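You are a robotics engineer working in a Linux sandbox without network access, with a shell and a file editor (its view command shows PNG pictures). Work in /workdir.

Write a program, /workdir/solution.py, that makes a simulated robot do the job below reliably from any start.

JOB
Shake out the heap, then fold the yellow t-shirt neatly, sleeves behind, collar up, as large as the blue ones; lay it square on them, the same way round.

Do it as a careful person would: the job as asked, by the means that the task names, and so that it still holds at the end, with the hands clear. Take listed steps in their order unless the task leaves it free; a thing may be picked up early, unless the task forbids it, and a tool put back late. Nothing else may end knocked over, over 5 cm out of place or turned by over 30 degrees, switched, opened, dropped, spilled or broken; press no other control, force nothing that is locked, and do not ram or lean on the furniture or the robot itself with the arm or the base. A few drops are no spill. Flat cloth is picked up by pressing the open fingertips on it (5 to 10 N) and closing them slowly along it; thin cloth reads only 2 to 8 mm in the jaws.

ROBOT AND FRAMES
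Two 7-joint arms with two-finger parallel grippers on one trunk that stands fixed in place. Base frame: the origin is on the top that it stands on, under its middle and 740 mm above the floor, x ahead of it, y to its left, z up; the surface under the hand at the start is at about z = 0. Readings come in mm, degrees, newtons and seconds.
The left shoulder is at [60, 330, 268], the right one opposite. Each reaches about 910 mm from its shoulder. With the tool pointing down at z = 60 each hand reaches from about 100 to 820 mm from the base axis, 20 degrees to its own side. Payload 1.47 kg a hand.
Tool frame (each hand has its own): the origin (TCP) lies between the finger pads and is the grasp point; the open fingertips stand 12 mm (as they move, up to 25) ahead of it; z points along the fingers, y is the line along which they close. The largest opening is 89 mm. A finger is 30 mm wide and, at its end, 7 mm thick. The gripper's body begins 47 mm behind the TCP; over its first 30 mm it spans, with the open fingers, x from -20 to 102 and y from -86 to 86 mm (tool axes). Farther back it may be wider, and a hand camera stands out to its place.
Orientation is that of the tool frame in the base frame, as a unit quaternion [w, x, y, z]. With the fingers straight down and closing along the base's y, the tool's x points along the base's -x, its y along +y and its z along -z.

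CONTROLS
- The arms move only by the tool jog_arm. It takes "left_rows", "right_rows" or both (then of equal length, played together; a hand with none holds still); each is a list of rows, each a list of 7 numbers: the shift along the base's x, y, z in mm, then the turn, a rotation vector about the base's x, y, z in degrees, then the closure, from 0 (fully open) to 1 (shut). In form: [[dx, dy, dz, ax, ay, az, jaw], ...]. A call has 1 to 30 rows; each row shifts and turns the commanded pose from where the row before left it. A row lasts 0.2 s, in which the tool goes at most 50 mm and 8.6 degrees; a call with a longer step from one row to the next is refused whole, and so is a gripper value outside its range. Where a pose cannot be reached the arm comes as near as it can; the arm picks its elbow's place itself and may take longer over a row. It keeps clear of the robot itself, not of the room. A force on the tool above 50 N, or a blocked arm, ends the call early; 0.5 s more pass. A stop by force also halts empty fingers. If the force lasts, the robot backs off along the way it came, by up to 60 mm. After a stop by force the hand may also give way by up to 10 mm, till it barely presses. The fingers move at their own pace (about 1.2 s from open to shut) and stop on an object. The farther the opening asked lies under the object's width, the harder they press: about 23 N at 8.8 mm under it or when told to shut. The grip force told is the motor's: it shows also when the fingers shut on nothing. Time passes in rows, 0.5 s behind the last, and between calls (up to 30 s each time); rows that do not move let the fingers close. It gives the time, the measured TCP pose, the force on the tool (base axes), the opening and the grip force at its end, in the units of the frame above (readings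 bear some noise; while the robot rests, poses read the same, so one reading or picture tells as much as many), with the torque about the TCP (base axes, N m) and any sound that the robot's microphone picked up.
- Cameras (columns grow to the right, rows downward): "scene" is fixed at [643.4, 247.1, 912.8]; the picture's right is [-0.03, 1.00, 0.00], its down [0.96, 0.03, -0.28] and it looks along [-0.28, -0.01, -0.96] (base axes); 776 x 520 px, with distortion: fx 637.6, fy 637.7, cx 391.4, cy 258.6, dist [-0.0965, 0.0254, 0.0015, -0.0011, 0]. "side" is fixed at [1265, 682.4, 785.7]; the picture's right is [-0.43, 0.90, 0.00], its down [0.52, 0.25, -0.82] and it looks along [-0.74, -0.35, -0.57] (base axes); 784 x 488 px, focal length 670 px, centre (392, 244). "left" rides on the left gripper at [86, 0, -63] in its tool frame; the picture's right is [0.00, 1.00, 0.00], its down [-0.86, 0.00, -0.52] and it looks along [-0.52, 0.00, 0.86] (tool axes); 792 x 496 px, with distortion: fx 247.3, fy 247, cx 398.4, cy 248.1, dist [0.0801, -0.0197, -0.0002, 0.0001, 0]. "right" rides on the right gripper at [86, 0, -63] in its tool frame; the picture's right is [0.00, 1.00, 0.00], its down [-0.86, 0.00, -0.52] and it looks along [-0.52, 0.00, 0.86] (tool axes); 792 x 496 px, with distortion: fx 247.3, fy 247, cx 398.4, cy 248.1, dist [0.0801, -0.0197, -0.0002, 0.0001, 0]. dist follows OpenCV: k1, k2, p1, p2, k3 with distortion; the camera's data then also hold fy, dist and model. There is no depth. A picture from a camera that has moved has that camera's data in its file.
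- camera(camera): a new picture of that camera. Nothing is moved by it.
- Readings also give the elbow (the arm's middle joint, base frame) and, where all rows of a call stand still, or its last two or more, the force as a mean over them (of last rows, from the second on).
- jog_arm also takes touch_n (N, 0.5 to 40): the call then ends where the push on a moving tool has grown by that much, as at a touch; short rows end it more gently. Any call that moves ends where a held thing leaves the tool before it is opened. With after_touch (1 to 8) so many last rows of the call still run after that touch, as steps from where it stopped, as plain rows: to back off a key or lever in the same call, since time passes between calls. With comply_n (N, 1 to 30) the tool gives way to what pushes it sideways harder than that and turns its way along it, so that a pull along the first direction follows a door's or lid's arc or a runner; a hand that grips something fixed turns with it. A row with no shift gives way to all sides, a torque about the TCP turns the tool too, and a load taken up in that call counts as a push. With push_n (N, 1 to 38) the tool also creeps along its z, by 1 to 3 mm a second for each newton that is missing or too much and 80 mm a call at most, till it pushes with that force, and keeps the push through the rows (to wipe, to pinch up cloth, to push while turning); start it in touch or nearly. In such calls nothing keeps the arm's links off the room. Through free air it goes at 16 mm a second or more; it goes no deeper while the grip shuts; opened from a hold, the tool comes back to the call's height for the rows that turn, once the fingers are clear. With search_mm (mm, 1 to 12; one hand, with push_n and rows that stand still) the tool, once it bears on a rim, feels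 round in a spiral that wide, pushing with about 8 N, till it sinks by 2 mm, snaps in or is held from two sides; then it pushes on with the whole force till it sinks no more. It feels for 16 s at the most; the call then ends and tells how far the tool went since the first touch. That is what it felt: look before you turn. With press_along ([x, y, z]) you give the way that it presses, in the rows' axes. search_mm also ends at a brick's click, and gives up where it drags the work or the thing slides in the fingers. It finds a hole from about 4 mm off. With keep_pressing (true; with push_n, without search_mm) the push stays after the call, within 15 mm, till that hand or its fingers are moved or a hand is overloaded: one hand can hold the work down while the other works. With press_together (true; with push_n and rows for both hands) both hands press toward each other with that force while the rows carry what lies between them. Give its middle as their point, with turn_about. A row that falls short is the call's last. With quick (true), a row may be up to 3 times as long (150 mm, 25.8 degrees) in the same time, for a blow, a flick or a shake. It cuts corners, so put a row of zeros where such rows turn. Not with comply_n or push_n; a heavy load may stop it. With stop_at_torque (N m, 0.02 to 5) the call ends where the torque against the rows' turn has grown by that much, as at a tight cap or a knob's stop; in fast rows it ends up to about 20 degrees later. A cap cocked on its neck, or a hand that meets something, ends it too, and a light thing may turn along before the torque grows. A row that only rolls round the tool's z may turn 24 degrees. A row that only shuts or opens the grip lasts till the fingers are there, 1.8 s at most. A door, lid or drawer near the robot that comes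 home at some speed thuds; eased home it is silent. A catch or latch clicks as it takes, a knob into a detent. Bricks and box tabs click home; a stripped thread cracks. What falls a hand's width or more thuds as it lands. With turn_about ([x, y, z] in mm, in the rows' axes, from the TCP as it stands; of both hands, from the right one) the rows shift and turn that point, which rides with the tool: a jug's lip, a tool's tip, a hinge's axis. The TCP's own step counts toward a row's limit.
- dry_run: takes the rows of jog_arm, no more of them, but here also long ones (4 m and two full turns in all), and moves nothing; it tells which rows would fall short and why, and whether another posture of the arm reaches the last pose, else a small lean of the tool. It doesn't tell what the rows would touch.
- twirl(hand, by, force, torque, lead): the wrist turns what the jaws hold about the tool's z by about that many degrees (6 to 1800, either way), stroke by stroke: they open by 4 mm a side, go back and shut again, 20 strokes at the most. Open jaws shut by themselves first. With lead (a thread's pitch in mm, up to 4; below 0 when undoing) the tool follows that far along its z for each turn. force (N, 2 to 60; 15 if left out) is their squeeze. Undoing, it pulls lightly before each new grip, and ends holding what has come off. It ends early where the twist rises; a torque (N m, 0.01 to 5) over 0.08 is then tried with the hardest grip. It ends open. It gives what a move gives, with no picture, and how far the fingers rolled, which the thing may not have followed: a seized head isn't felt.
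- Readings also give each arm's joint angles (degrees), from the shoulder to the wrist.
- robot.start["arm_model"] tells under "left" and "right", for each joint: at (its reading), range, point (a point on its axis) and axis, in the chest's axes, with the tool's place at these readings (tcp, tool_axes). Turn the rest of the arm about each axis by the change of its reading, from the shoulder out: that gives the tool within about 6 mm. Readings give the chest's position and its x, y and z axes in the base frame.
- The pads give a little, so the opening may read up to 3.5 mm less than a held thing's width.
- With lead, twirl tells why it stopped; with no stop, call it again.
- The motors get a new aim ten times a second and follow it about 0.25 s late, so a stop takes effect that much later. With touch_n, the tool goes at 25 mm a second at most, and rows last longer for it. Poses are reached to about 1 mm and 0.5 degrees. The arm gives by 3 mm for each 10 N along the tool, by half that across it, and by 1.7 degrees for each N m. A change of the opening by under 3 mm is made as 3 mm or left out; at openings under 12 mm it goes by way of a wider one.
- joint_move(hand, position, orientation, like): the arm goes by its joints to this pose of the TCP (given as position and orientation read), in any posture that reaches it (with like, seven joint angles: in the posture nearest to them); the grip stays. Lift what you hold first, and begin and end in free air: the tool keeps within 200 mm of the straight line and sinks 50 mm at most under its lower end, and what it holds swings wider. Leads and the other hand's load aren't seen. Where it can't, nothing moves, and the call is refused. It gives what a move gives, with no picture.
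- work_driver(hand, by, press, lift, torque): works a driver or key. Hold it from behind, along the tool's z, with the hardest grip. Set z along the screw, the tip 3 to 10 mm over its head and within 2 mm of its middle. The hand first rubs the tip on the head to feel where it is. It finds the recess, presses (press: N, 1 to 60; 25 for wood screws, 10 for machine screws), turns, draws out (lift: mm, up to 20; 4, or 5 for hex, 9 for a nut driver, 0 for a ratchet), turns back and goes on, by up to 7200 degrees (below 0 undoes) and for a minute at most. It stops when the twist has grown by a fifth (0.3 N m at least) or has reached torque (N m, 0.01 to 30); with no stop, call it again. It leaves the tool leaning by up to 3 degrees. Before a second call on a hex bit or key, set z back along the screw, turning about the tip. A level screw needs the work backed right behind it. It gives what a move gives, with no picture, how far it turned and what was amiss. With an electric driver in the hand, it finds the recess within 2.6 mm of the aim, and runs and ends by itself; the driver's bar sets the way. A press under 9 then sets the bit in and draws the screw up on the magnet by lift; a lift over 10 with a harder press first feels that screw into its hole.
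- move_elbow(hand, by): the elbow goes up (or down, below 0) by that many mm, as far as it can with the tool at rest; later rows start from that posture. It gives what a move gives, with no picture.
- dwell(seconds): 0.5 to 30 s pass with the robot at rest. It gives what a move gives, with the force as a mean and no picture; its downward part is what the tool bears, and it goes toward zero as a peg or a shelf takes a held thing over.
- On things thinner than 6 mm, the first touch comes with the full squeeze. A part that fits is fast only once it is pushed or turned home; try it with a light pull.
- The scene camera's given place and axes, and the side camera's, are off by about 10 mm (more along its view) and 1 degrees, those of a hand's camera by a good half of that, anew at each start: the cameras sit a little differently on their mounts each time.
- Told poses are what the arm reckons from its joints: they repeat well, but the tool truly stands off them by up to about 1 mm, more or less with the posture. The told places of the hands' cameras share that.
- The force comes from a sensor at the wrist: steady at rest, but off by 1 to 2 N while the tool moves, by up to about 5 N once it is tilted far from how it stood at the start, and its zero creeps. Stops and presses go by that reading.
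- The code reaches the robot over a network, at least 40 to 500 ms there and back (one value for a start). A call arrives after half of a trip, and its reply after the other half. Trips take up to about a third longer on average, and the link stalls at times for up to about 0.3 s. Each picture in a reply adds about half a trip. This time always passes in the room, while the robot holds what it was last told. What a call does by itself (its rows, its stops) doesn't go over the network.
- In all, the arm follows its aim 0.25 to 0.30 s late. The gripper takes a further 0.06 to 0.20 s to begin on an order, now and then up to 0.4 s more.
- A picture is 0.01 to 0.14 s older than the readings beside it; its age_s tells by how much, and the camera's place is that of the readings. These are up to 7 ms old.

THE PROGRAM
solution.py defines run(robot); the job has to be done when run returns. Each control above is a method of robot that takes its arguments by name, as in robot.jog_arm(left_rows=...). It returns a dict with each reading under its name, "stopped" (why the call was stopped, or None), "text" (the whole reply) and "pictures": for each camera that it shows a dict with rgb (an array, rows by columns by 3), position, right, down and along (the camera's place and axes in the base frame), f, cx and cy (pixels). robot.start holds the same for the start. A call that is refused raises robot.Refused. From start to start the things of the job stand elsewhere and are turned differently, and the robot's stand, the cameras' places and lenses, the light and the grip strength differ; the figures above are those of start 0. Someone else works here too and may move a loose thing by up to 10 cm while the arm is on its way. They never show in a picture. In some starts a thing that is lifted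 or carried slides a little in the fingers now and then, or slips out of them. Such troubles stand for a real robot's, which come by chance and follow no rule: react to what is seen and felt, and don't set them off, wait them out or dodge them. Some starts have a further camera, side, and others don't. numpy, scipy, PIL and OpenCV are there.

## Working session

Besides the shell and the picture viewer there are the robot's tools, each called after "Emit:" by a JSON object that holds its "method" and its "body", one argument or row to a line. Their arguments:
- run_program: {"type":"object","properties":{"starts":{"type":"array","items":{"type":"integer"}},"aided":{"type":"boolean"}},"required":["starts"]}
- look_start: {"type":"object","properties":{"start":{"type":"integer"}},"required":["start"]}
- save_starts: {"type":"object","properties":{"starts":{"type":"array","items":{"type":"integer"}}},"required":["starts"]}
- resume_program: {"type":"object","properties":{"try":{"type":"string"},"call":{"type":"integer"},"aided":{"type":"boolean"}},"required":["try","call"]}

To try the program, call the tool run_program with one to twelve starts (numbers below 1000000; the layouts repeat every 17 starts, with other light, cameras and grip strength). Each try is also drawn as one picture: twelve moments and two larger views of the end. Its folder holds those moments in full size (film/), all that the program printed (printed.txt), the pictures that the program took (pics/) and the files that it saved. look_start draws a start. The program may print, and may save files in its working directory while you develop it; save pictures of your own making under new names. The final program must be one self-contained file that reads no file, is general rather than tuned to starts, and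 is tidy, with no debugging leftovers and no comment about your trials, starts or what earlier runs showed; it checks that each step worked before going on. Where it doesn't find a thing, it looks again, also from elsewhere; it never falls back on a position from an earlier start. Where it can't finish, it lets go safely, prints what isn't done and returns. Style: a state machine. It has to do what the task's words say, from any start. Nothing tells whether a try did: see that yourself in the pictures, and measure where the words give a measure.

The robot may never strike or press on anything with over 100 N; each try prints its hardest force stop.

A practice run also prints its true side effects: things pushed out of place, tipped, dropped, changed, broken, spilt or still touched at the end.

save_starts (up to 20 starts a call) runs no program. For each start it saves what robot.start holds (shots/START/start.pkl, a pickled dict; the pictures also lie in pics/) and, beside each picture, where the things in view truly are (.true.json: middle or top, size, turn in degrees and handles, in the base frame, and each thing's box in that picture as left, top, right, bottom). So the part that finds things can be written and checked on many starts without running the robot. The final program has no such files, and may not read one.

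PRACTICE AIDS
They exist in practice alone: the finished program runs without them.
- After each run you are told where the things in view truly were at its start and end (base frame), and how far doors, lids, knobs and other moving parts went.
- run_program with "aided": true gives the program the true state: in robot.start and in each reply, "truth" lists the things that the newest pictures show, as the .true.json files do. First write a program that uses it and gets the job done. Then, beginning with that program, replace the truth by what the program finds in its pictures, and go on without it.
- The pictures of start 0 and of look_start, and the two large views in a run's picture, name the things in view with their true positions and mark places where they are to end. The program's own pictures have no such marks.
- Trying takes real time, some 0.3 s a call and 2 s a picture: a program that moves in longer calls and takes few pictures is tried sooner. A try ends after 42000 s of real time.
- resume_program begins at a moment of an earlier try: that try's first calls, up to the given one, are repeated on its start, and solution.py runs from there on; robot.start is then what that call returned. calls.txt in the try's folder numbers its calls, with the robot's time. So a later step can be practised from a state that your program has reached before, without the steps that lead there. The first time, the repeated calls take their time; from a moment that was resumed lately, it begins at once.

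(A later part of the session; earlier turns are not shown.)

```bash
cd /workdir; cat dev/mock.py dev/mock0.py dev/spots.py dev/lib.py dev/aid.py dev/ed.py; grep -n -A12 "^def sag" src/b_arm.py
```

```text
"""stand-in robot with the local cloth and drawn pictures"""
import sys; sys.path.insert(0,'/workdir/dev')
import acts,draw,gen,cloth,os
from lib import *
from mock0 import Kin,Refused
from spots import true_pile
def band():
    out=[]
    for front in(0,1):
        im=np.ones((500,560),'u1')
        for s in(1,-1): cv2.polylines(im,[(np.array(cloth.neckline(front))*[s,1]+[280,10]).round().astype('i4')],False,0,1)
        out.append(1-.25*(cv2.distanceTransform(im,cv2.DIST_L2,5)<14))
    return np.concatenate(out).astype('f4')
BAND=band()
class Mock(Kin):
    def __init__(s,i,seed=0,state='heap',slip=0.):
        super().__init__(i); s.rng=r=np.random.default_rng(seed+i); s.pile=s.room.pile=true_pile(i); s.slip=slip
        s.c=gen.Cloth(16.5,int(r.integers(20)),ell=r.uniform(11,15),mu=r.uniform(.4,.6),mug=.45,th=2.6,soft=.1); acts.heap(s.c,r)
        y=[t for t in s.truth if 'yellow' in t['name']]; at=np.array(y[0]['centre'])*[1,1,0]
        s.c.set(s.c.x[:,:3]-np.r_[s.c.x[:,:2].mean(0),0]+at); s.c.boxes([(s.pile.origin,np.array([s.pile.side,s.pile.up,UP]),[*(s.pile.size/2-12),29],12)])
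        s.err={k:(r.normal(size=3)*(6 if k=='scene' else 3.3),spin(r.normal(size=3)*np.radians(.6 if k=='scene' else .33))) for k in('scene',*HANDS)}
        s.held={}; s.lag={}; s.awake=False; s.sq={h:0. for h in HANDS}
    def tip(s,h): return [a[0] for a in s.arms[h].pose(s.q[h][None])]
    def reply(s,stopped=None):
        r=super().reply(stopped); r['truth']=[]
        for h in HANDS:
            p,R=s.tip(h); r[h+'_position']=(p-TIP*R[:,2]).tolist(); r[h+'_width']=max(s.w[h],3.5*(h in s.c.pins))
        return r
    def step(s,T):
        s.t+=T
        if not s.c.pins and s.c.speed<3 and not s.awake: return
        s.awake=False
        for _ in range(max(int(round(T/.05)),1)):
            for h in s.c.pins:
                p,R=s.tip(h); a=s.lag[h]; a[0]+=(p-a[0])*.38; a[1]+=(a[0]-a[1])*.38; a[2]=spin(.25*turn_between(a[2],R))@a[2]
                s.sq[h]+=(np.clip(1-s.w[h]/s.held[h],0,1)-s.sq[h])*.4
            s.c.advance(.05,{h:(s.lag[h][1],s.lag[h][2],s.sq[h]) for h in s.c.pins})
    def jog_arm(s,left_rows=None,right_rows=None,quick=False,push_n=None,touch_n=None,**k):
        rows={h:np.array(r) for h,r in(('left',left_rows),('right',right_rows)) if r is not None}; n=len(next(iter(rows.values())))
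        assert n<=30 and not(quick and push_n); cmd={h:s.tip(h) for h in rows}; stop=None
        def go(h):
            q,m=s.arms[h].follow(s.q[h][None],*cmd[h],4); s.q[h]=q[0]
            if m[0]>10: print('   MOCK miss',h,m)
        if push_n:
            for h in rows:
                p,R=cmd[h]; g=41.*(s.pile.outside(p)<0); z=s.c.layers(p)[0]; p[2]=g+max((z[0]-g)*.45 if len(z) else 0,3); go(h)
                s.c.grab(h,p.copy(),R,s.w[h]); s.held[h]=s.w[h]; s.lag[h]=[p.copy(),p.copy(),R]; s.sq[h]=0.
        for j in range(n):
            parts=4 if touch_n else 1
            for _ in range(parts):
                for h,r in rows.items():
                    assert norm(r[j,:3])<=50*(1+2*quick) and norm(r[j,3:6])<=8.6*(1+2*quick) and 0<=r[j,6]<=1,r[j]
                    p,R=cmd[h]; R2=spin(np.radians(r[j,3:6])/parts)@R; cmd[h]=[p+r[j,:3]/parts+TIP*(R2-R)[:,2],R2]; go(h); w=89*(1-r[j,6])
                    if h in s.c.pins and (w>s.w[h]+1 and w>20 or cmd[h][0][2]>60 and s.rng.random()<s.slip):
                        s.c.drop(h); s.awake=True
                        if w<5: stop='the held thing left the tool'
                    s.w[h]=w
                s.check('jog'); s.step(.1 if touch_n else .2)
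                if touch_n and len(s.c.pins)==2:
                    u=unit(cmd['left'][0]-cmd['right'][0])
                    if acts.tension(s.c,'right')@u-acts.tension(s.c,'left')@u>1.1: stop='touch'
                if stop: break
            if stop: break
        s.step(.5); return s.reply(stop)
    def joint_move(s,hand,position,orientation,like):
        assert not s.c.pins; r=super().joint_move(hand,position,orientation,like); s.c.settle(1.); s.c.speed=0; return r
    def camera(s,camera):
        p=dict(s.start['pictures'][camera]); p.pop('dist',None); p.pop('fy',None)
        if camera in HANDS:
            P,R=s.tip(camera); ax=CAMERA_AXES@R.T; p.update(position=P+R@CAMERA_PLACE,right=ax[0],down=ax[1],along=ax[2])
        v=View(p); eye=v.position+s.err[camera][0]; H,W=p['rgb'].shape[:2]; u,w=np.meshgrid(np.arange(W),np.arange(H))
        ray=(np.stack([(u-p['cx'])/p['f'],(w-p['cy'])/p['f'],1+0*u],-1)@v.axes@s.err[camera][1]).astype('f4'); ok=ray[...,2]<-.02
        hit=lambda z:eye+ray*((z-eye[2])/np.minimum(ray[...,2:],-.02)); g=hit(0.)
        im=np.where((ok&(s.room.on_table(g)>0))[...,None],[130,120,100],[110,110,110]).astype('f4'); zp=np.full((H,W),-1.)
        for z in(2,14,26,38):
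            q=hit(z); m=ok&(s.pile.outside(q)<0); zp[m]=z; im[m]=np.array([70,95,135])*(.8 if z<38 else 1)
        loc=s.pile.local(q)-[0,s.pile.size[1]/2-4]; im[m&(np.abs(norm(loc)-58)<7)]*=.8
        x=s.c.x[:,:3]; pr=eye[:2]+(x[:,:2]-eye[:2])*eye[2]/np.maximum(eye[2]-x[:,2:],20); o=pr.min(0)-10; size=min(int((pr.max(0)-o).max()/2)+10,700)
        z,a,b,_=draw.geometry(s.c,s.c.x,o,2.,size,eye,0.); n=np.abs(b[...,2])/(norm(b[...,:3])+1e-6)
        lum=(.55+.45*n)*cv2.remap(BAND,np.stack([a[...,0]+280,a[...,1]+10+500*(a[...,3]>1.5)],-1).astype('f4'),None,cv2.INTER_LINEAR)
        m=((g[...,:2]-o)/2).astype('f4'); zc=cv2.remap(z,m,None,cv2.INTER_NEAREST,borderValue=-1); lum=cv2.remap(lum.astype('f4'),m,None,cv2.INTER_LINEAR); m=ok&(zc>0)&(zc>zp-3)
        im[m]=lum[m][:,None]*[150,122,32]; p['rgb']=np.clip(im+s.rng.normal(size=im.shape),0,255).astype('u1'); s.t+=.2
        return dict(stopped=None,text='',pictures={camera:p},truth=[])
if __name__=='__main__':
    import hooks
    for a in sys.argv[1:]:
        i,seed=(list(map(int,a.split(':')))+[0])[:2]; d=f'/tmp/mock/{i}'; os.system(f'rm -rf {d}; mkdir -p {d}'); os.chdir(d); print('=== MOCK',a); t=time.time()
        m=Mock(i,seed,slip=float(os.environ.get('SLIP',0))); hooks.QUIET=True; hooks.run(m); loc=m.pile.local(m.c.x[:,:3].astype(float))
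        print('=== END',a,'extent',loc.min(0),loc.max(0),'sim %.0f s, real %.0f s'%(m.t,time.time()-t),flush=True)
"""kinematics-only stand-in for the robot: catches exceptions"""
import sys; sys.path.insert(0,'/workdir/dev')
from lib import *
class Refused(Exception): pass
class Kin:
    Refused=Refused
    def __init__(s,i):
        s.start=start(i); s.arms=arms_of(s.start); s.q={h:np.radians(s.start[h+'_joint angles']) for h in HANDS}; s.w={h:88.8 for h in HANDS}; s.t=0
        a,e,w=ROOMS[i%17]; s.room=Room(a,e,w); s.pl=Planner(s.arms,s.room); s.minc=999; s.i=i
        th={}
        for f in glob.glob(f'/workdir/shots/{i}/pics/*.true.json'):
            for t in json.load(open(f))['things']: th[(t['name'],t['centre'][2])]=t
        s.truth=s.start['truth']=sorted(th.values(),key=lambda t:(t['name'][0]!='y',-t['centre'][2]))
    def reply(s,stopped=None):
        r=dict(stopped=stopped,text='',time=round(s.t,1),truth=s.truth)
        for h in HANDS:
            p,R=s.arms[h].pose(s.q[h][None]); x,y,z,w=Rotation.from_matrix(R[0]).as_quat()
            r.update({h+'_position':p[0].tolist(),h+'_orientation':[w,x,y,z],h+'_joint angles':np.degrees(s.q[h]).tolist(),h+'_width':max(s.w[h],4),h+'_force':[0,0,0],h+'_gripper_force':0})
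        return r
    def check(s,what):
        c=min(s.pl.clearance(h,s.q[h][None],s.arms[other(h)].spheres(s.q[other(h)][None])[0])[0] for h in HANDS)
        if c<10 and c<s.minc-3: print('   MOCK clearance',round(c),what,{h:(round(s.room.gaps(s.arms[h].spheres(s.q[h][None])[0])[4:].min()),int(s.room.gaps(s.arms[h].spheres(s.q[h][None])[0])[4:].argmin()+4),round(s.pl.clearance(h,s.q[h][None])[0]),s.arms[h].pose(s.q[h][None])[0][0].round().tolist()) for h in HANDS})
        s.minc=c if c<10 else 999
    def jog_arm(s,left_rows=None,right_rows=None,quick=False,**k):
        rows={h:np.array(r) for h,r in(('left',left_rows),('right',right_rows)) if r is not None}
        cmd={h:[a[0] for a in s.arms[h].pose(s.q[h][None])] for h in rows}; n=len(next(iter(rows.values())))
        assert n<=30 and not(quick and 'push_n' in k)
        for j in range(n):
            for h,r in rows.items():
                assert norm(r[j,:3])<=50*(1+2*quick) and norm(r[j,3:6])<=8.6*(1+2*quick) and 0<=r[j,6]<=1,r[j]
                cmd[h]=[cmd[h][0]+r[j,:3],spin(np.radians(r[j,3:6]))@cmd[h][1]]
                q,m=s.arms[h].follow(s.q[h][None],*cmd[h],4); s.q[h]=q[0]; s.w[h]=89*(1-r[j,6])
                if m[0]>10: print('   MOCK miss',h,m)
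            s.check('jog')
        s.t+=n*.2+.5; return s.reply()
    def joint_move(s,hand,position,orientation,like):
        a=s.q[hand]; b=np.radians(like)
        for t in np.linspace(0,1,12): s.q[hand]=a+t*(b-a); s.check('jm')
        s.t+=1.5+np.abs(b-a).max()*1.5; return s.reply()
    def dwell(s,seconds): s.t+=seconds; return s.reply()
    def camera(s,camera):
        p=dict(s.start['pictures'][camera])
        if camera in HANDS:
            P,R=[a[0] for a in s.arms[camera].pose(s.q[camera][None])]; ax=CAMERA_AXES@R.T
            p.update(position=P+R@CAMERA_PLACE,right=ax[0],down=ax[1],along=ax[2])
        v=View(p); im=np.zeros_like(p['rgb']); im[:]=(130,120,100)
        cv2.fillPoly(im,[v.project(np.array(s.truth[0]['corners'])*[1,1,0]).astype('i4')],(150,120,40)); p['rgb']=im
        return dict(stopped=None,text='',pictures={camera:p},truth=s.truth)
import sys; sys.path.insert(0,'/workdir/dev')
from lib import *
from mock0 import Kin
PILES={2:(-211,99,50),3:(-262,231,44),4:(-268,172,38),5:(-237,176,20),6:(-201,173,65),7:(-189,150,49),9:(-164,121,61),10:(-172,147,35),12:(-227,122,50),13:(-271,166,27),16:(-295,261,60),15:(-250,-420,45)}
def true_pile(i):
    k=Kin(i); b=[t for t in k.truth if 'blue' in t['name']]
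    if b and i%17 not in(15,): return Box(b[0]['centre'],b[0]['yaw']+90,(205,226),41.)
    x,y,a=PILES[i%17]; return Box([x,y,0],a,(205,226),41.)
def setup(i):
    k=Kin(i); room=k.room; room.pile=true_pile(i); T=[time.time()]; h=Handler(Body(k),room); size=np.array([208.,234.]); T+=[time.time()]
    C=Carrier(h,size); T+=[time.time()]; S=Spots(h,C); T+=[time.time()]; S.T=np.diff(T); return k,h,C,S,size
def canvas(room,h):
    im=np.full((440,440,3),255,'u1'); px=lambda p:np.stack([220-p[...,1]/4.6,240-p[...,0]/4.6],-1).astype('i4')
    c=np.array([(room.end-a)*room.axes[0]+(room.wall-b)*room.axes[1] for a,b in((0,0),(1430,0),(1430,810),(0,810))]); cv2.fillPoly(im,[px(c)],(190,215,225)); cv2.line(im,px(c[0]),px(c[1]),(0,0,0),3)
    for p,r in h.posts: cv2.circle(im,px(p),int(r/4.6),(60,60,60),-1)
    cv2.fillPoly(im,[px(room.pile.corners())],(200,140,60)); cv2.circle(im,px(room.pile.at([0,100])),4,(90,40,0),-1); return im,px
def info(p): return p and {hd[0]:(round(float(x.strain),1),round(np.degrees(np.arccos(-x.frames[1][2,2])))) for hd,x in p[1].items()}
class HH: span,hang,width=300,450,340
if __name__=='__main__':
    ims=[]
    for i in map(int,sys.argv[1:]):
        k,h,C,S,size=setup(i); im,px=canvas(h.room,h)
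        L={s:S.layings(HANDS,HH,lambda side:S.folding+1000*(side!=s))[0] for s in(1,-1)}; c,f,paths=min(L.values(),key=lambda l:l[0])
        print(i,S.T,{s:(round(l[0]),l[1].origin[:2].round().tolist(),int(l[1].angle),int(l[2]['left'][0,2])) for s,l in L.items()})
        cv2.polylines(im,[px(f.at(pattern()[:len(pattern())//2])),px(f.at(pattern()[len(pattern())//2:]))],False,(0,140,220),2)
        for (held,tg),out in zip([side_fold(f,s,104) for s in(1,-1)]+[half_fold(f,234)],(f.side,-f.side,f.up)):
            t=time.time(); ways=h.hands_for([(Grip(a,out,FOLD_OPENING),b) for a,b in zip(held,tg)]); print('   fold %.0f'%fold_cost(h,held,tg).min(),info(h.plan_any([o for _,o in ways],fold_keys)),'%.0fs'%(time.time()-t),end='')
        print(); shirt=Box(f.at([0,117]),f.angle+180,size)
        for step in range(3):
            t=time.time()
            for n,(c,goal,options) in enumerate(C.moves(shirt)[:4]):
                p=h.plan_any(options,lambda *a:draw_keys(h.room,*a))
                if p: break
            print('   move',n,'%.1f'%c,info(p),'misfit %.0f'%C.misfit(goal),'%.0fs'%(time.time()-t),end='')
            if not p: break
            for x in p[1].values(): cv2.polylines(im,[px(x.positions[:-2])],False,(0,0,255) if len(p[1])==1 else (0,140,0),1)
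            shirt=goal; cv2.polylines(im,[px(goal.corners())],True,(0,0,0),1)
            if C.misfit(goal)<15: break
        print(flush=True); cv2.putText(im,str(i),(5,20),0,.7,(0,0,0),2); ims.append(im)
    while len(ims)%3: ims.append(ims[0]*0)
    cv2.imwrite('/tmp/m.jpg',np.vstack([np.hstack(ims[i:i+3]) for i in range(0,len(ims),3)]))
import glob,pickle,json,sys,time
exec(compile(''.join(open(f).read() for f in sorted(glob.glob('/workdir/src/[a-z]_*.py'))),'/tmp/all_src.py','exec'))
open('/tmp/all_src.py','w').write(''.join(open(f).read() for f in sorted(glob.glob('/workdir/src/[a-z]_*.py'))))
np.set_printoptions(precision=1,suppress=True,linewidth=160)
ROOMS={**{i:(45,1032,430) for i in(0,1,8,11)},**{i:(-45,530,545) for i in(3,4,5,12,13,16)},**{i:(-45,622,545) for i in(2,6,7,10)},9:(-45,718,555),14:(135,290,425),15:(45,430,418)}
def start(i): return pickle.load(open(f'/workdir/shots/{i}/start.pkl','rb'))
def arms_of(s): return {h:Arm(s['arm_model'][h],np.array(s['chest position']),h=='left') for h in HANDS}
def loadview(f):
    p=json.load(open(f.replace('.png','.json'))); p['rgb']=cv2.imread(f)[...,::-1].copy(); return View(p)
def recs(f):
    with open(f,'rb') as fh:
        while True:
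            try: yield pickle.load(fh)
            except EOFError: return
"""logging wrapper round the robot"""
import sys; sys.path.insert(0,'/workdir/dev')
from lib import *
class Logged:
    def __init__(s,robot):
        s.r=robot; s.start=robot.start; s.Refused=robot.Refused; s.t0=s.tl=time.time(); s.n=0; s.f=open('log.pkl','wb'); s.yellow=None; s.t=0; s.note(robot.start)
        print('clock',time.strftime('%H:%M:%S'))
    def note(s,r):
        for t in r.get('truth') or []:
            if 'yellow' in t['name']: s.yellow=t
    def __getattr__(s,name):
        def f(**k):
            t=time.time(); think=t-s.tl
            try: r=getattr(s.r,name)(**k)
            except s.Refused as e: print('REFUSED',name,e,flush=True); s.tl=time.time(); raise
            s.n+=1; s.note(r); s.tl=time.time()
            pickle.dump((name,k,{a:b for a,b in r.items() if a!='pictures'}),s.f); s.f.flush()
            dt=(r.get('time') or s.t)-s.t; s.t+=dt; rows=k.get('left_rows') or k.get('right_rows') or []
            print(s.n,name,k.get('camera') or k.get('hand') or len(rows),'push'*('push_n' in k),'| think %.1f real %.0f/%.0f t %.1f(+%.1f)'%(think,s.tl-t,s.tl-s.t0,s.t,dt),r['stopped'] or '',
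              *([f"{h[0]}{np.round(r[h+'_position']).astype(int).tolist()} w{r[h+'_width']:.1f} f{norm(np.array(r[h+'_force'])):.0f}" for h in HANDS] if 'left_position' in r else []),
              *(['dq %.0f'%np.abs(np.array(k['like'])-r[k['hand']+'_joint angles']).max()] if name=='joint_move' else []),flush=True)
            return r
        return f
def true_pile(truth):
    if not any('blue' in t['name'] for t in truth): return Pile([-300,200,0],heading(45),(330,330),41)
    t=max([t for t in truth if 'blue' in t['name']],key=lambda t:t['centre'][2])
    return Pile(t['centre'],heading(t['yaw']+90),t['size'][:2],41)
def chart_picture(chart,outline=None,marks=()):
    im=np.ascontiguousarray(chart.merged(lambda rgb:rgb,0)[...,::-1]); im=np.clip(im*(110/max(np.median(im[chart.source>=0]),1)),0,255).astype('u1')
    if outline is not None: im[tuple(np.round(chart.index(outline.rim)).astype(int).T[::-1])]=(0,0,255)
    im=np.ascontiguousarray(im.transpose(1,0,2)[::-1,::-1]); n=len(im)-1
    for name,p in marks:
        i=chart.index(p); c=(int(n-i[1]),int(n-i[0])); cv2.circle(im,c,3,(255,0,0),-1); cv2.putText(im,name,(c[0]+4,c[1]-4),0,.45,(255,255,255),1)
    return im
def edit(f,*pairs):
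    s=open('/workdir/'+f).read()
    for a,b in pairs:
        assert s.count(a)==1,(f,a,s.count(a)); s=s.replace(a,b)
    open('/workdir/'+f,'w').write(s)
153:def sag(frame, opening):
154-    """How far the lowest corner of the fingertips of a leaning hand lies under their middle."""
155-    return np.abs(frame[..., 2, :2]) @ [15, opening / 2 + 4]
156-
157-
158-def easy_lean(away):
159-    """How far the tool had best lean outward at points this far from its arm's foot: more where high or far."""
160-    radius, z = norm(away[..., :2]), away[..., 2]
161-    return np.maximum(np.clip((z - 200) * 0.22, 0, 75) * np.clip((radius - 220) / 250, 0, 1),
162-                      np.clip((np.hypot(radius, 0.5 * z) - 660) * 0.27, 0, 70))
163-
164-
165-class Planner:
```

```bash
cd /workdir; cat dev/gaptest.py; cat dev/foldtest.py | head -60; grep -h "left the tool" runs/*/printed.txt | head -3; ls runs | tail -30
```

```text
from foldtest import *
import pickle,os
PILES={2:(-211,99,50),3:(-262,231,44),4:(-268,172,38),5:(-237,176,20),6:(-201,173,65),7:(-189,150,49),9:(-164,121,61),10:(-172,147,35),12:(-227,122,50),13:(-271,166,27),16:(-295,261,60)}
Rz=lambda a:np.array([hd(a),hd(a+90),UPv])
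def packets():
    out=[]
    for k,kw in enumerate(KW):
        f=f'/tmp/packet{k}.npy'
        if not os.path.exists(f): np.save(f,packet(kw)[1])
        out.append((Cloth(15,th=2.4,soft=.1,**kw),np.load(f)))
    return out
class Scene:
    def __init__(s,c,x0,i):
        s.c,s.x0=c,x0; x,y,s.a=PILES[i]; s.m=np.array([x,y,0.]); s.up=hd(s.a); s.side=hd(s.a-90); I=np.eye(3)
        c.boxes([(s.m,np.array([s.side,s.up,UPv]),[95,110,29],12),([0,0,0],I,[0,0,300],43),([60,330,0],I,[0,0,300],47)])
    def put(s,centre,collar):
        "x0 has its collar toward -y"
        s.c.set(s.x0@Rz(collar+90)+centre); return hd(collar),hd(collar-90)
    def local(s): return (s.c.x[:,:3]-s.m)@np.array([s.side,s.up,UPv]).T
    def mask(s):
        z=geometry(s.c,s.local(),np.array([-250,-250.]),2.,250)[0]; j,i=np.nonzero(z>0); return np.c_[i,j]*2.-250,z[z>0]
    def measure(s):
        p,z=s.mask(); lo,hi=np.percentile(p,[.3,99.7],0); n=s.local()[s.c.marks['N']]
        return np.r_[lo+[107,122],hi-[107,122]].round().astype(int).tolist(),round(len(p)*4/np.prod(hi-lo),2),int(np.percentile(z,98)-41),int(n[0])
    def pic(s,text=''):
        im=top(s.c,s.local().astype('f4'),marks=False,half=200,step=1.8,centre=(0,0)); n=len(im)/2
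        cv2.rectangle(im,(int(n-122/1.8),int(n-107/1.8)),(int(n+122/1.8),int(n+107/1.8)),(255,120,0),1); cv2.putText(im,text,(3,14),0,.45,(255,255,255),1); return im
    def corners(s):
        p,_=s.mask(); out=[]
        for sg in([1,1],[-1,1],[-1,-1],[1,-1]):
            d=p@sg; out.append((p[d>d.max()-8].mean(0),np.array(sg)*[102,117]))
        return out
    def world(s,p): return s.m+p[0]*s.side+p[1]*s.up
    def correct(s):
        p,t=max(s.corners(),key=lambda c:nrm(c[0]-c[1])-.5*((c[0]-c[1])@un(c[1])))
        if nrm(p-t)<14: return False
        pts=s.mask()[0]; d=un(pts[nrm(pts-p)<60].mean(0)-p); out=brg(s.world(-d)-s.m)
        h=Edge(s.c,[s.world(p+d*38)],[out],tilt=40,floor=41); h.by(UPv*12,100).to(s.world(t-un(t)*36)+UPv*66,150,a=h.a+((brg(s.world(t)-s.m)-out+180)%360-180)).by(-UPv*8,100,sq=10); h.release(); return True
GAP=np.array([29,162,0.]); G=169.7
def glide(h,pts,speed=200):
    for p,a in pts: h.to(p,speed,a=h.a+((a-h.a+180)%360-180))
def edge_first(s,z=75,swing=0):
    up,side=s.put(GAP-hd(G)*260,G+180); p=GAP-hd(G)*260-up*88; h=Edge(s.c,[p],[G]); e=s.m-s.up*88; b=s.a+180
    glide(h,[(p+UPv*25,G),(GAP-hd(G)*30+UPv*z,G),(GAP+hd(G)*60+UPv*z,G+5),(e+s.up*120-s.side*swing+UPv*z,(G+2*b)/3),(e+UPv*65,b)]); h.by(-UPv*8,100,sq=20); h.release()
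def corner_first(s,z=70,sg=-1):
    e=s.m-s.up*92+sg*s.side*77; b=brg(e-s.m)%360; col=G+(s.a-b); up,side=s.put(GAP-hd(G)*330,col); p=GAP-hd(G)*330-up*92+sg*side*77; h=Edge(s.c,[p],[G])
    glide(h,[(p+UPv*20,G),(GAP-hd(G)*30+UPv*z,G),(GAP+hd(G)*60+UPv*z,G),(e-hd(b)*120+UPv*z,(G+2*b)/3),(e+UPv*60,b)]); h.by(-UPv*5,100,sq=20); h.release()
def hang(s,sg=-1,two=False):
    o=np.array([400,0,0.]); up,side=s.put(o,s.a); d=sg*up; off=[side*75,-side*75] if two else[0*side]; h=Edge(s.c,[o+d*88+k for k in off],[brg(d)]*len(off)); e=s.m+d*88+np.array(off); L=210; keep=s.c.nbox; s.c.nbox=1
    h.by(-d*L*.4+UPv*L*.7,250).to(h.p*[1,1,0]+UPv*(L+70),250,sq=90).to(e-d*(L-20)+UPv*(L+70),250).rest(.6); s.c.nbox=keep
    h.by(-UPv*45,150).to(e-d*L*.4+UPv*(41+L*.6),200).to(e+UPv*65,200,sq=50).by(-UPv*5,100,sq=20); h.release()
WAYS={'edge':edge_first,'edgehigh':lambda s:edge_first(s,120,30),'corner':corner_first,'hangfold':hang,'hangcollar':lambda s:hang(s,1),'two':lambda s:hang(s,1,True)}
if __name__=='__main__':
    ims=[]
    for name,way in WAYS.items():
        for (c,x0),i in zip(packets()*2,(2,5,9)):
            s=Scene(c,x0,i); way(s); a=s.measure(); ims.append(s.pic(f'{name} {i}')); n=0
            while n<4 and s.correct(): n+=1
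            print(name,i,a,'->',n,s.measure(),flush=True); ims.append(s.pic(f'{n} fixes'))
    sheet(ims,6)
from acts import *
from scipy.spatial.transform import Rotation as Ro
class Edge(Hands):
    """edge grips: points are the inner fingertips, a the outward bearing; the held strip turns up by tilt"""
    def __init__(s,c,points,outs,tilt=70,depth=40,floor=0):
        s.c=c; s.p=np.array([[p[0],p[1],0.] for p in points]); s.a=np.array(outs,float); s.sq=0.
        for k,(p,a) in enumerate(zip(s.p,s.a)):
            z=c.layers(p)[0]; p[2]=(z[0]+floor)/2 if len(z) else 3; R=down(a); got=set()
            for u in(-11,0,11):
                for v in np.arange(3,depth,9): got|={int(c.tri[j,w.argmax()]) for zz,j,w in zip(*c.layers(p+R[:,0]*u+R[:,1]*v))}
            i=np.array(sorted(got)); L=(c.x[i,:3]-p)@R; c.pins[k]=[i,L,L,0]
        c.weights(); s.f=[s.p.copy(),s.p.copy()]; s.to(s.p+UPv*4,T=.5,sq=tilt)
    def tick(s):
        s.f[0]+=(s.p-s.f[0])*.38; s.f[1]+=(s.f[0]-s.f[1])*.38
        s.c.advance(s.DT,{k:(s.f[1][k],Ro.from_rotvec(np.cross(hd(s.a[k]),UPv)*np.radians(s.sq)).as_matrix()@down(s.a[k]),0) for k in range(len(s.p))})
    def release(s):
        s.rest(.3)
        for k in range(len(s.p)): s.c.drop(k)
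        s.c.settle(1.)
def arc(h,ends,lift=.85,n=8,speed=250,z=12,tilt=130):
    p0=h.p.copy(); ends=np.array([[e[0],e[1],z] for e in ends],float); r=nrm((ends-p0)[:,:2])[:,None]/2; t0=h.sq
    for t in np.arange(1,n+1)/n:
        s=(1-np.cos(np.pi*t))/2; h.to(p0+s*(ends-p0)+UPv*r*lift*min(np.sin(np.pi*t),1.15*2*min(s,1-s)+.25)*(t<1),speed,sq=t0+s*(tilt-t0))
def P(u,v): return np.array([u,v-236,0.])
T=lambda c,**k:top(c,marks=False,half=200,step=1.6,**k)
def sides(c,F=108,ims=None):
    for s in(1,-1):
        h=Edge(c,[P(s*142,20),P(s*215,335)],[90-90*s]*2,depth=30); arc(h,[P(s*(2*F-142),20),P(s*(2*F-215),335)],z=16,lift=.7); h.release()
        if ims is not None: ims.append(top(c,marks=False,half=250,step=2))
def half(c,ims=None):
    h=Edge(c,[P(s*72,425) for s in(1,-1)],[90,90]); arc(h,[P(s*72,42) for s in(1,-1)],z=24,lift=.8); h.release()
    if ims is not None: ims.append(T(c))
def size(c):
    o,z,a,_=mask_of(c,2.); r=cv2.minAreaRect(cv2.findNonZero((z>0).astype('u1'))); return np.round(np.array(r[1])*2).tolist(),round(float((z>0).sum()/r[1][0]/r[1][1]),2),np.percentile(z[z>0],[50,98]).round().tolist()
def packet(kw,ims=None):
    c=Cloth(15,th=2.4,soft=.1,**kw); c.flat(face=-1); c.settle(); sides(c,108,ims); half(c,ims); x=c.x[:,:3]; x0=x-(x.min(0)+x.max(0))/2*[1,1,0]; c.set(x0); return c,x0
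KW=(dict(ell=11,mu=.6),dict(ell=15,mu=.4))
if __name__=='__main__':
  ims=[]
  for kw in KW:
    c,x0=packet(kw,ims); print(size(c)); lo,hi=x0.min(0),x0.max(0)
    for name,p,d,L in(('fold',[0,hi[1]-32],hd(90),210),('fcorner',[hi[0]-30,hi[1]-30],hd(48),280),('ccorner',[hi[0]-38,lo[1]+40],hd(-50),280)):
        for mode in('hang','drag','low','over'):
            c.set(x0); c.boxes([(d*480,np.eye(3),[95,110,29],12)]); h=Edge(c,[p],[brg(d)]); e=h.p[0]*[1,1,0]+d*480
            if mode=='hang':
                h.by(-d*L*.4+UPv*L*.7,250).to(h.p*[1,1,0]+UPv*(L+70),250).to(e-d*(L-20)+UPv*(L+70),250).rest(.6)
                h.by(-UPv*45,150).to(e-d*L*.4+UPv*(41+L*.6),200).to(e+UPv*62,200)
            elif mode=='drag': h.by(UPv*15,100).to(e-d*(L+120)+UPv*25,200).to(e-d*(L+20)+UPv*110,200).to(e-d*120+UPv*100,200).to(e+UPv*62,200)
            elif mode=='low': h.by(UPv*8,100).to(e-d*(L+80)+UPv*20,200).to(e-d*(L+20)+UPv*65,200).to(e+UPv*58,200)
            else: h.by(UPv*15,100).to(e-d*(L+120)+UPv*25,200).to(e-d*(L+20)+UPv*110,200).to(e+d*15+UPv*100,200).to(e-d*5+UPv*55,200)
            h.release(); c.boxes([]); print(name,mode,size(c)); ims.append(T(c))
  sheet(ims,5)
65 jog_arm 15  | think 0.0 real 103/3232 t 160.0(+3.8) stopped in row 15 (left hand): the held thing left the tool; the commanded pose is now the measured one l[-24, -196, 524] w0.0 f2 r[162, -383, 526] w7.2 f1
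TROUBLE the move was stopped: stopped in row 15 (left hand): the held thing left the tool; the commanded pose is now the measured one time: 160.0
56 jog_arm 14  | think 0.0 real 80/2605 t 148.9(+3.1) stopped in row 11 (right hand): the held thing left the tool; the commanded pose is now the measured one l[32, -186, 524] w2.3 f1 r[285, -443, 526] w0.0 f1
005_start9
006_start0
006_start10
006_start12
006_start13
006_start16
006_start2
006_start3
006_start4
006_start5
006_start6
006_start7
006_start9
007_start0
007_start1
007_start14
007_start2
007_start3
007_start9
008_start1
009_start2
010_start1
011_start1
012_start1
013_start1
014_start1
015_start1
016_start1
017_start1
018_start1
```

```bash
cd /workdir; cat dev/pol.py dev/acts.py; cat dev/net.py; ls -la data/*.pkl data/*.net
```

```text
"""on-policy states of the local cloth: the net chooses, the oracle now and then"""
import sys; sys.path.insert(0,'/workdir/dev')
import gen,acts,net,os,pickle,time,itertools
from net import Net
import numpy as np
from lib import norm,bearing,unit,heading
WORTH={'HH':(1.,362),'AA':(.62,360),'SS':(.55,520),'AS':(.55,440),'HS':(.5,520),'AH':(.42,510)}
def choose(o,p,rng,stale):
    mid=o.rim+14*o.inward; ok=o.inside(mid)>6; peaks=[]
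    for k,part in enumerate('HSA'):
        ch=(p[:,k]+norm(o.rim-o.centre)/1e4)*ok*rng.uniform(.9,1,len(p))
        for _ in range(3):
            b=ch.argmax()
            if ch[b]: peaks.append((part,min(ch[b],1),b))
            ch=ch*(norm(mid-mid[b])>70)
    found=[(.1+.15*c,'one',[i]) for _,c,i in peaks]
    for (a,ca,i),(b,cb,j) in itertools.combinations(peaks,2):
        name=''.join(sorted(a+b)); w,span=WORTH[name]
        if 170<norm(mid[i]-mid[j])<span: found.append((w*ca*cb+.18*(ca+cb-2*ca*cb),name,[i,j]))
    w,name,idx=max(found,key=lambda f:f[0]*rng.uniform(.85,1.15)*.55**stale.get(f[1],0))
    return name,[mid[i] for i in idx],[bearing(o.inward[i]) for i in idx]
def run(seed,until,netname):
    rng=np.random.default_rng(seed); f=open(f'/workdir/data/g{seed}.pkl','ab')
    while time.time()<until and not os.path.exists('/workdir/data/stop'):
        try: N=pickle.load(open(f'/workdir/data/{netname}.net','rb'))
        except Exception: time.sleep(1); continue
        mi=int(rng.integers(len(gen.MESHES))); c=gen.make(mi,rng); acts.heap(c,rng); act=dict(kind='heap'); stale={}; last=None; area=0
        for k in range(12):
            shift=np.r_[c.x[:,:2].mean(0),0]; c.set(c.x[:,:3]-shift); s=gen.Seen(c)
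            if not np.isfinite(c.x).all() or s.area<15000: break
            if 'left' in act: act['left']=act['left']-shift
            pickle.dump(dict(mi=mi,k=k,x=c.x[:,:3].astype('f2'),area=s.area,cross=c.cross,best={a:b[0] for a,b in s.best.items()},par=(c.ell,c.mu,c.mug,c.th),policy=netname,**act),f); f.flush()
            if s.area>160000: break
            stale={act['kind']:stale.get(act['kind'],0)+1} if s.area<1.1*area else {}; area=s.area
            o,_=net.observe(c,c.x,rng); kind,p,a=choose(o,N(o),rng,stale); slip=rng.random()<.03
            def spy(h,ahead):
                if slip: c.drop(int(rng.integers(len(p))))
            sign=int(rng.choice([-1,1])); h=acts.pick(c,p,[x+rng.normal()*10 for x in a],rng,sign,'jerk' if len(p)>1 else None,spy=spy,speed=rng.uniform(280,420))
            act=dict(kind=kind,slip=slip,uv=h.uv,span=getattr(h,'span',0),hang=getattr(h,'hang',0),sign=sign,ahead=getattr(h,'ahead',None),left=h.p.copy())
if __name__=='__main__': run(int(sys.argv[1]),time.time()+float(sys.argv[2]),sys.argv[3])
"""picks on the local cloth without arms"""
from draw import *
import time
UPv=np.array([0,0,1.]); un=lambda v:v/max(nrm(v),1e-9)
hd=lambda a:np.array([np.cos(np.radians(a)),np.sin(np.radians(a)),0]); brg=lambda v:np.degrees(np.arctan2(v[1],v[0]))
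def down(closing): y=hd(closing); return np.stack([np.cross(y,-UPv),y,-UPv],1)
def tension(c,name):
    """pull of the cloth on a hand, in cloth weights"""
    m=np.zeros(c.n,bool); m[c.pins[name][0]]=1; a,b=c.ei.T; e=np.flatnonzero(m[a]!=m[b]); d=(c.x[b[e],:3]-c.x[a[e],:3])*np.where(m[a[e]],1,-1)[:,None]
    return (d*np.maximum(1-c.rest[e]/nrm(d),0)[:,None]).sum(0)/c.dt**2/9810/c.n
class Hands:
    DT=.048
    def __init__(s,c,points,closings,opening=42.,depth=60):
        s.c=c; s.p=np.array([[p[0],p[1],6.] for p in points]); s.a=np.array(closings,float); s.sq=0.
        for k in range(len(s.p)):
            z=c.layers(s.p[k])[0]; s.p[k,2]=max(z[0]*.45 if len(z) else 0,3)
        s.got=[c.grab(k,s.p[k],down(s.a[k]),opening,depth) for k in range(len(s.p))]
        s.uv=[c.uv[c.pins[k][0]] if k in c.pins else np.zeros((0,2)) for k in range(len(s.p))]
        s.f=[s.p.copy(),s.p.copy()]; s.to(s.p,T=.3,sq=1.)
    def tick(s):
        s.f[0]+=(s.p-s.f[0])*.38; s.f[1]+=(s.f[0]-s.f[1])*.38
        s.c.advance(s.DT,{k:(s.f[1][k],down(s.a[k]),s.sq) for k in range(len(s.p))})
    def to(s,p,speed=300,T=None,a=None,sq=None):
        p=np.array(p,float)+0*s.p; n=max(int(round((T or nrm(p-s.p).max()/speed)/s.DT)),1); p0,a0,q0=s.p.copy(),s.a.copy(),s.sq
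        for i in range(1,n+1):
            t=i/n; s.p=p0+t*(p-p0)
            if a is not None: s.a=a0+t*(a-a0)
            if sq is not None: s.sq=q0+t*(sq-q0)
            s.tick()
        return s
    def by(s,d,speed=300,**k): return s.to(s.p+d,speed,**k)
    def rest(s,T): return s.to(s.p,T=T)
    def stretch(s,most=560,limit=.55):
        u=un(s.p[0]-s.p[1])
        while nrm(s.p[0]-s.p[1])<most and len(s.c.pins)==2 and tension(s.c,1)@u-tension(s.c,0)@u<2*limit: s.by(np.array([u,-u])*5,T=s.DT)
        s.p=s.f[1]+np.array([-u,u])*5
    def release(s,settle=1.,sq=.4):
        s.rest(.3); s.to(s.p,T=.15,sq=sq)
        for k in range(len(s.p)): s.c.drop(k)
        s.c.settle(settle)
def pick(c,points,closings,rng,sign=1,shake='jerk',top=None,spy=None,speed=350,ahead=None):
    h=Hands(c,points,closings); two=len(points)==2
    if not c.pins: return h
    ahead=np.cross(UPv,un((h.p[0]-h.p[1])*[1,1,0]))*sign if two else hd(closings[0]+180+rng.uniform(-70,70)) if ahead is None else ahead
    top=top or (rng.uniform(470,540) if two else rng.uniform(500,620)); d=hd(rng.uniform(0,360))*rng.uniform(0,300)
    mid=h.p.mean(0); narrow=(mid-h.p)*.12
    h.by(25*UPv,130).by(.1*d+top*.25*UPv+narrow,300); a=h.a.copy()
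    if two: a=a+((brg(ahead)-a+90)%180-90)*rng.uniform(.3,1)
    h.to((h.p+.9*d)*[1,1,0]+top*UPv,420,a=a)
    if two: h.rest(.3); h.stretch()
    h.span=nrm(h.p[0]-h.p[-1]); h.rest(.2)
    for _ in range(2 if shake else 0):
        if shake=='jerk': h.by(-140*UPv,700).by(140*UPv,700)
        elif shake=='swing': h.by(110*ahead,550).by(-110*ahead,550)
    h.rest(.5); h.hang=top-c.x[:,2].min()
    if spy: spy(h,ahead)
    L=min(h.hang+20,top) ; h.to(h.p*[1,1,0]+L*UPv,speed); h.to((h.p+ahead*(L+rng.uniform(0,70)))*[1,1,0]+12*UPv,speed); h.release(); h.ahead=ahead
    return h
def heap(c,rng):
    c.flat(angle=rng.uniform(0,360),face=rng.choice([-1,1])); i=rng.integers(c.n); h=Hands(c,[c.x[i]],[0]); h.by(520*UPv,700).rest(.3)
    for z in np.linspace(450,70,5): h.to(np.r_[c.x[:,:2].mean(0)+rng.normal(size=2)*35,z],400,a=h.a+rng.normal()*30)
    h.release()
def magic(c,names):
    """bring marks out of any state into two hands"""
    R=down(0); p=np.array([c.at(k) for k in names]); h=Hands.__new__(Hands); h.c=c; h.p=p; h.a=np.zeros(len(p)); h.sq=0; h.f=[p.copy(),p.copy()]
    for k,nm in enumerate(names): c.pins[k]=[np.array([c.marks[nm]]),np.zeros((1,3)),np.zeros((1,3)),0]
    c.weights(); return h
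def mask_of(c,step=4.,half=400):
    o=(c.x[:,:2].min(0)+c.x[:,:2].max(0))/2-half; z,a,b,cnt=geometry(c,c.x,o,step,int(2*half/step)); return o,z,a,cnt
def area(c): return (mask_of(c)[1]>0).sum()*16.
"""contour net: data and training"""
import sys; sys.path.insert(0,'/workdir/dev')
import gen,draw,pickle,time,os
from lib import *
CL={}
def cl(mi):
    if mi not in CL: CL[mi]=gen.Cloth(*gen.MESHES[mi])
    return CL[mi]
INSET=24.
def observe(c,x,rng,noise=1.):
    """outline as a chart would give it, and the maps for the labels"""
    x=np.array(x[:,:3],'f4'); m=(x[:,:2].min(0)+x[:,:2].max(0))/2; d=x[:,:2]-m
    for _ in range(2): x[:,:2]+=noise*rng.normal(size=2)*2.2*np.sin(d@rng.normal(size=2)/110+rng.uniform(0,6.3))[:,None]
    if rng.random()<.3*noise: x[:,:2]+=rng.normal(size=2)*5*np.tanh((d@heading(rng.uniform(0,360))[:2]-rng.normal()*130)/8)[:,None]/2
    x[:,2]*=1+noise*rng.uniform(-.2,.5)
    eye=np.r_[m+rng.normal(size=2)*130*noise,rng.uniform(330,700)]; step=3.; size=int(((x[:,:2].max(0)-x[:,:2].min(0)).max()+120)/step); o=m-size*step/2
    z,a,b,cnt=draw.geometry(c,x,o,step,size,eye,4.); mask=cv2.GaussianBlur((z>0).astype('f4'),(0,0),rng.uniform(.6,1.3))+noise*.1*draw.blobs(rng,size,size//4)>rng.uniform(.35,.6)
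    return Outline(Grid(np.r_[o,0],step),largest_patch(mask)),cnt
def labels(o,cnt):
    b=cv2.GaussianBlur(cnt,(0,0),7/o.grid.step); p=o.rim+INSET*o.inward; s=np.stack([o.grid.at(np.ascontiguousarray(b[...,k]),p) for k in range(4)],1)
    m=s/np.maximum(s[:,3:],1e-3); cover=np.clip((o.inside(p)-2)/8,0,1)
    q=np.array([[np.exp(-np.maximum(m[:,2]-2*(m[:,0]*u*sg+m[:,1]*v)+u*u+v*v-150,0)/(2*w*w))*cover for sg in(1,-1)] for (u,v),w in list(draw.TARGETS.values())[:3]])
    return np.c_[q.max(1).T,np.clip(np.abs(m[:,0])/262,0,1),np.clip(m[:,1]/473,0,1),np.clip((s[:,3]-2)/4,0,1)].astype('f4'),q
def sample(d,rng):
    x=d['x'].astype('f4')*[rng.choice([-1,1]),1,1]; x[:,:2]=x[:,:2]@(spin(np.array([0,0,rng.uniform(0,6.3)]))[:2,:2]*rng.uniform(.96,1.04)+rng.normal(size=(2,2))*.012)
    o,cnt=observe(cl(d['mi']),x,rng); return o.features().astype('f2'),labels(o,cnt)[0].astype('f2')
class Net:
    def __init__(s,F,W=40,dil=(1,3,9,20,2,6),out=6,seed=0):
        r=np.random.default_rng(seed); s.dil=dil; n=lambda *sh,k=1.:(r.normal(size=sh)*k/np.sqrt(sh[0])).astype('f4')
        s.P=[n(F+1,W)]
        for d in dil: s.P+=[n(6,W),n(W+1,W,k=.6)]
        s.P+=[n(W+1,out,k=.2)]; s.P[-1][-1,:3]=-3; s.m=[0*p for p in s.P]; s.v=[0*p for p in s.P]; s.t=0
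    def forward(s,X,lens,keep=False):
        P=s.P; st=np.r_[0,np.cumsum(lens)[:-1]]; s0=np.repeat(st,lens); L=np.repeat(lens,lens); i=np.arange(len(X))-s0
        h=np.maximum(X@P[0][:-1]+P[0][-1],0); mem=[h]
        for k,d in enumerate(s.dil):
            D,Wt=P[1+2*k],P[2+2*k]; idx=[s0+(i+j*d)%L for j in(-2,-1,0,1,2)]; taps=[h if j==2 else h.take(idx[j],0) for j in range(5)]
            mean=np.add.reduceat(h,st)/lens[:,None].astype('f4'); g=np.repeat(mean*D[5],lens,0)
            for j in range(5): g+=taps[j]*D[j]
            a=np.maximum(g@Wt[:-1]+Wt[-1],0); h=h+a-0*a if False else h+a; mem.append((idx,taps,mean,g,a))
        y=h@P[-1][:-1]+P[-1][-1]
        if keep: s.mem=X,lens,st,mem,h
        return 1/(1+np.exp(-np.clip(y,-20,20)))
    def backward(s,dy,lr,wd=.02):
        X,lens,st,mem,h=s.mem; P=s.P; G=[None]*len(P); lin=lambda x,d:np.r_[x.T@d,d.sum(0)[None]]
        G[-1]=lin(h,dy); dh=dy@P[-1][:-1].T
        for k in range(len(s.dil))[::-1]:
            idx,taps,mean,g,a=mem[k+1]; D,Wt=P[1+2*k],P[2+2*k]; da=dh*(a>0); G[2+2*k]=lin(g,da); dg=da@Wt[:-1].T; sg=np.add.reduceat(dg,st)
            G[1+2*k]=np.array([np.einsum('nw,nw->w',t,dg) for t in taps]+[(sg*mean).sum(0)]); dh=dh+np.repeat(sg*D[5]/lens[:,None].astype('f4'),lens,0)
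            for j in range(5): dh+=(dg if j==2 else dg.take(idx[4-j],0))*D[j]
        G[0]=lin(X,dh*(mem[0]>0)); s.t+=1
        for p,g,m,v in zip(P,G,s.m,s.v):
            m+=.1*(g-m); v+=.01*(g*g-v); p-=lr*(m/(1-.9**s.t)/(np.sqrt(v/(1-.99**s.t))+1e-8)+wd*p)
    def __call__(s,o): f=o.features(); return s.forward(f,np.array([len(f)]))
WT=np.array([3,2,2,.5,.7,.4],'f4')
def pack(items): return np.concatenate([a for a,_ in items]).astype('f4'),np.concatenate([b for _,b in items]).astype('f4'),np.array([len(a) for a,_ in items])
def score(net,val):
    X,Y,lens=pack(val); p=net.forward(X,lens); e=np.cumsum(lens); out=[]
    for k in range(3):
        r=np.array([(Y[b-n:b,k][p[b-n:b,k].argmax()],Y[b-n:b,k].max()) for b,n in zip(e,lens)]); out.append(r[:,0].sum()/r[:,1].sum())
    return round(float((-(Y*np.log(p+1e-6)+(1-Y)*np.log(1-p+1e-6))*WT).sum(1).mean()),4),np.round(out,3).tolist()
def train(name,seconds,W=40,dil=(1,3,9,20,2,6),init=None,lr=4e-3,reuse=8):
    rng=np.random.default_rng(1); D=gen.load(); val=[sample(d,rng) for d in D[:400]]; D=D[400:]; buf=[sample(D[rng.integers(len(D))],rng) for _ in range(300)]
    net=pickle.load(open(init,'rb')) if init else Net(buf[0][0].shape[1],W,dil); t0=tl=time.time(); n=0; print('params',sum(p.size for p in net.P),len(D),flush=True)
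    while time.time()<t0+seconds:
        for _ in range(24//reuse):
            it=sample(D[rng.integers(len(D))],rng)
            if len(buf)<9000: buf.append(it)
            else: buf[rng.integers(len(buf))]=it
        X,Y,lens=pack([buf[i] for i in rng.integers(len(buf),size=24)]); p=net.forward(X,lens,True); f=(time.time()-t0)/seconds
        net.backward((p-Y)*WT/len(X),np.float32(lr*min(1,n/200+.02)*(.02+.98*(1+np.cos(np.pi*min(f,1)))/2))); n+=1
        if time.time()>tl+max(seconds/15,20) or f>.999:
            tl=time.time(); D=gen.load()[400:]; net.mem=None; print(n,len(D),score(net,val),flush=True); pickle.dump(net,open(f'/workdir/data/{name}.net','wb'))
    net.mem=None; pickle.dump(net,open(f'/workdir/data/{name}.net','wb')); print('end',n,score(net,val))
-rw-r--r-- 1 agent agent 20767903 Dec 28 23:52 data/g1.pkl
-rw-r--r-- 1 agent agent  9964784 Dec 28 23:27 data/g2.pkl
-rw-r--r-- 1 agent agent  5903620 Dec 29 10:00 data/g3.pkl
-rw-r--r-- 1 agent agent   175519 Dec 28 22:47 data/t0.net
-rw-r--r-- 1 agent agent   175519 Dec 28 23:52 data/t1.net
```

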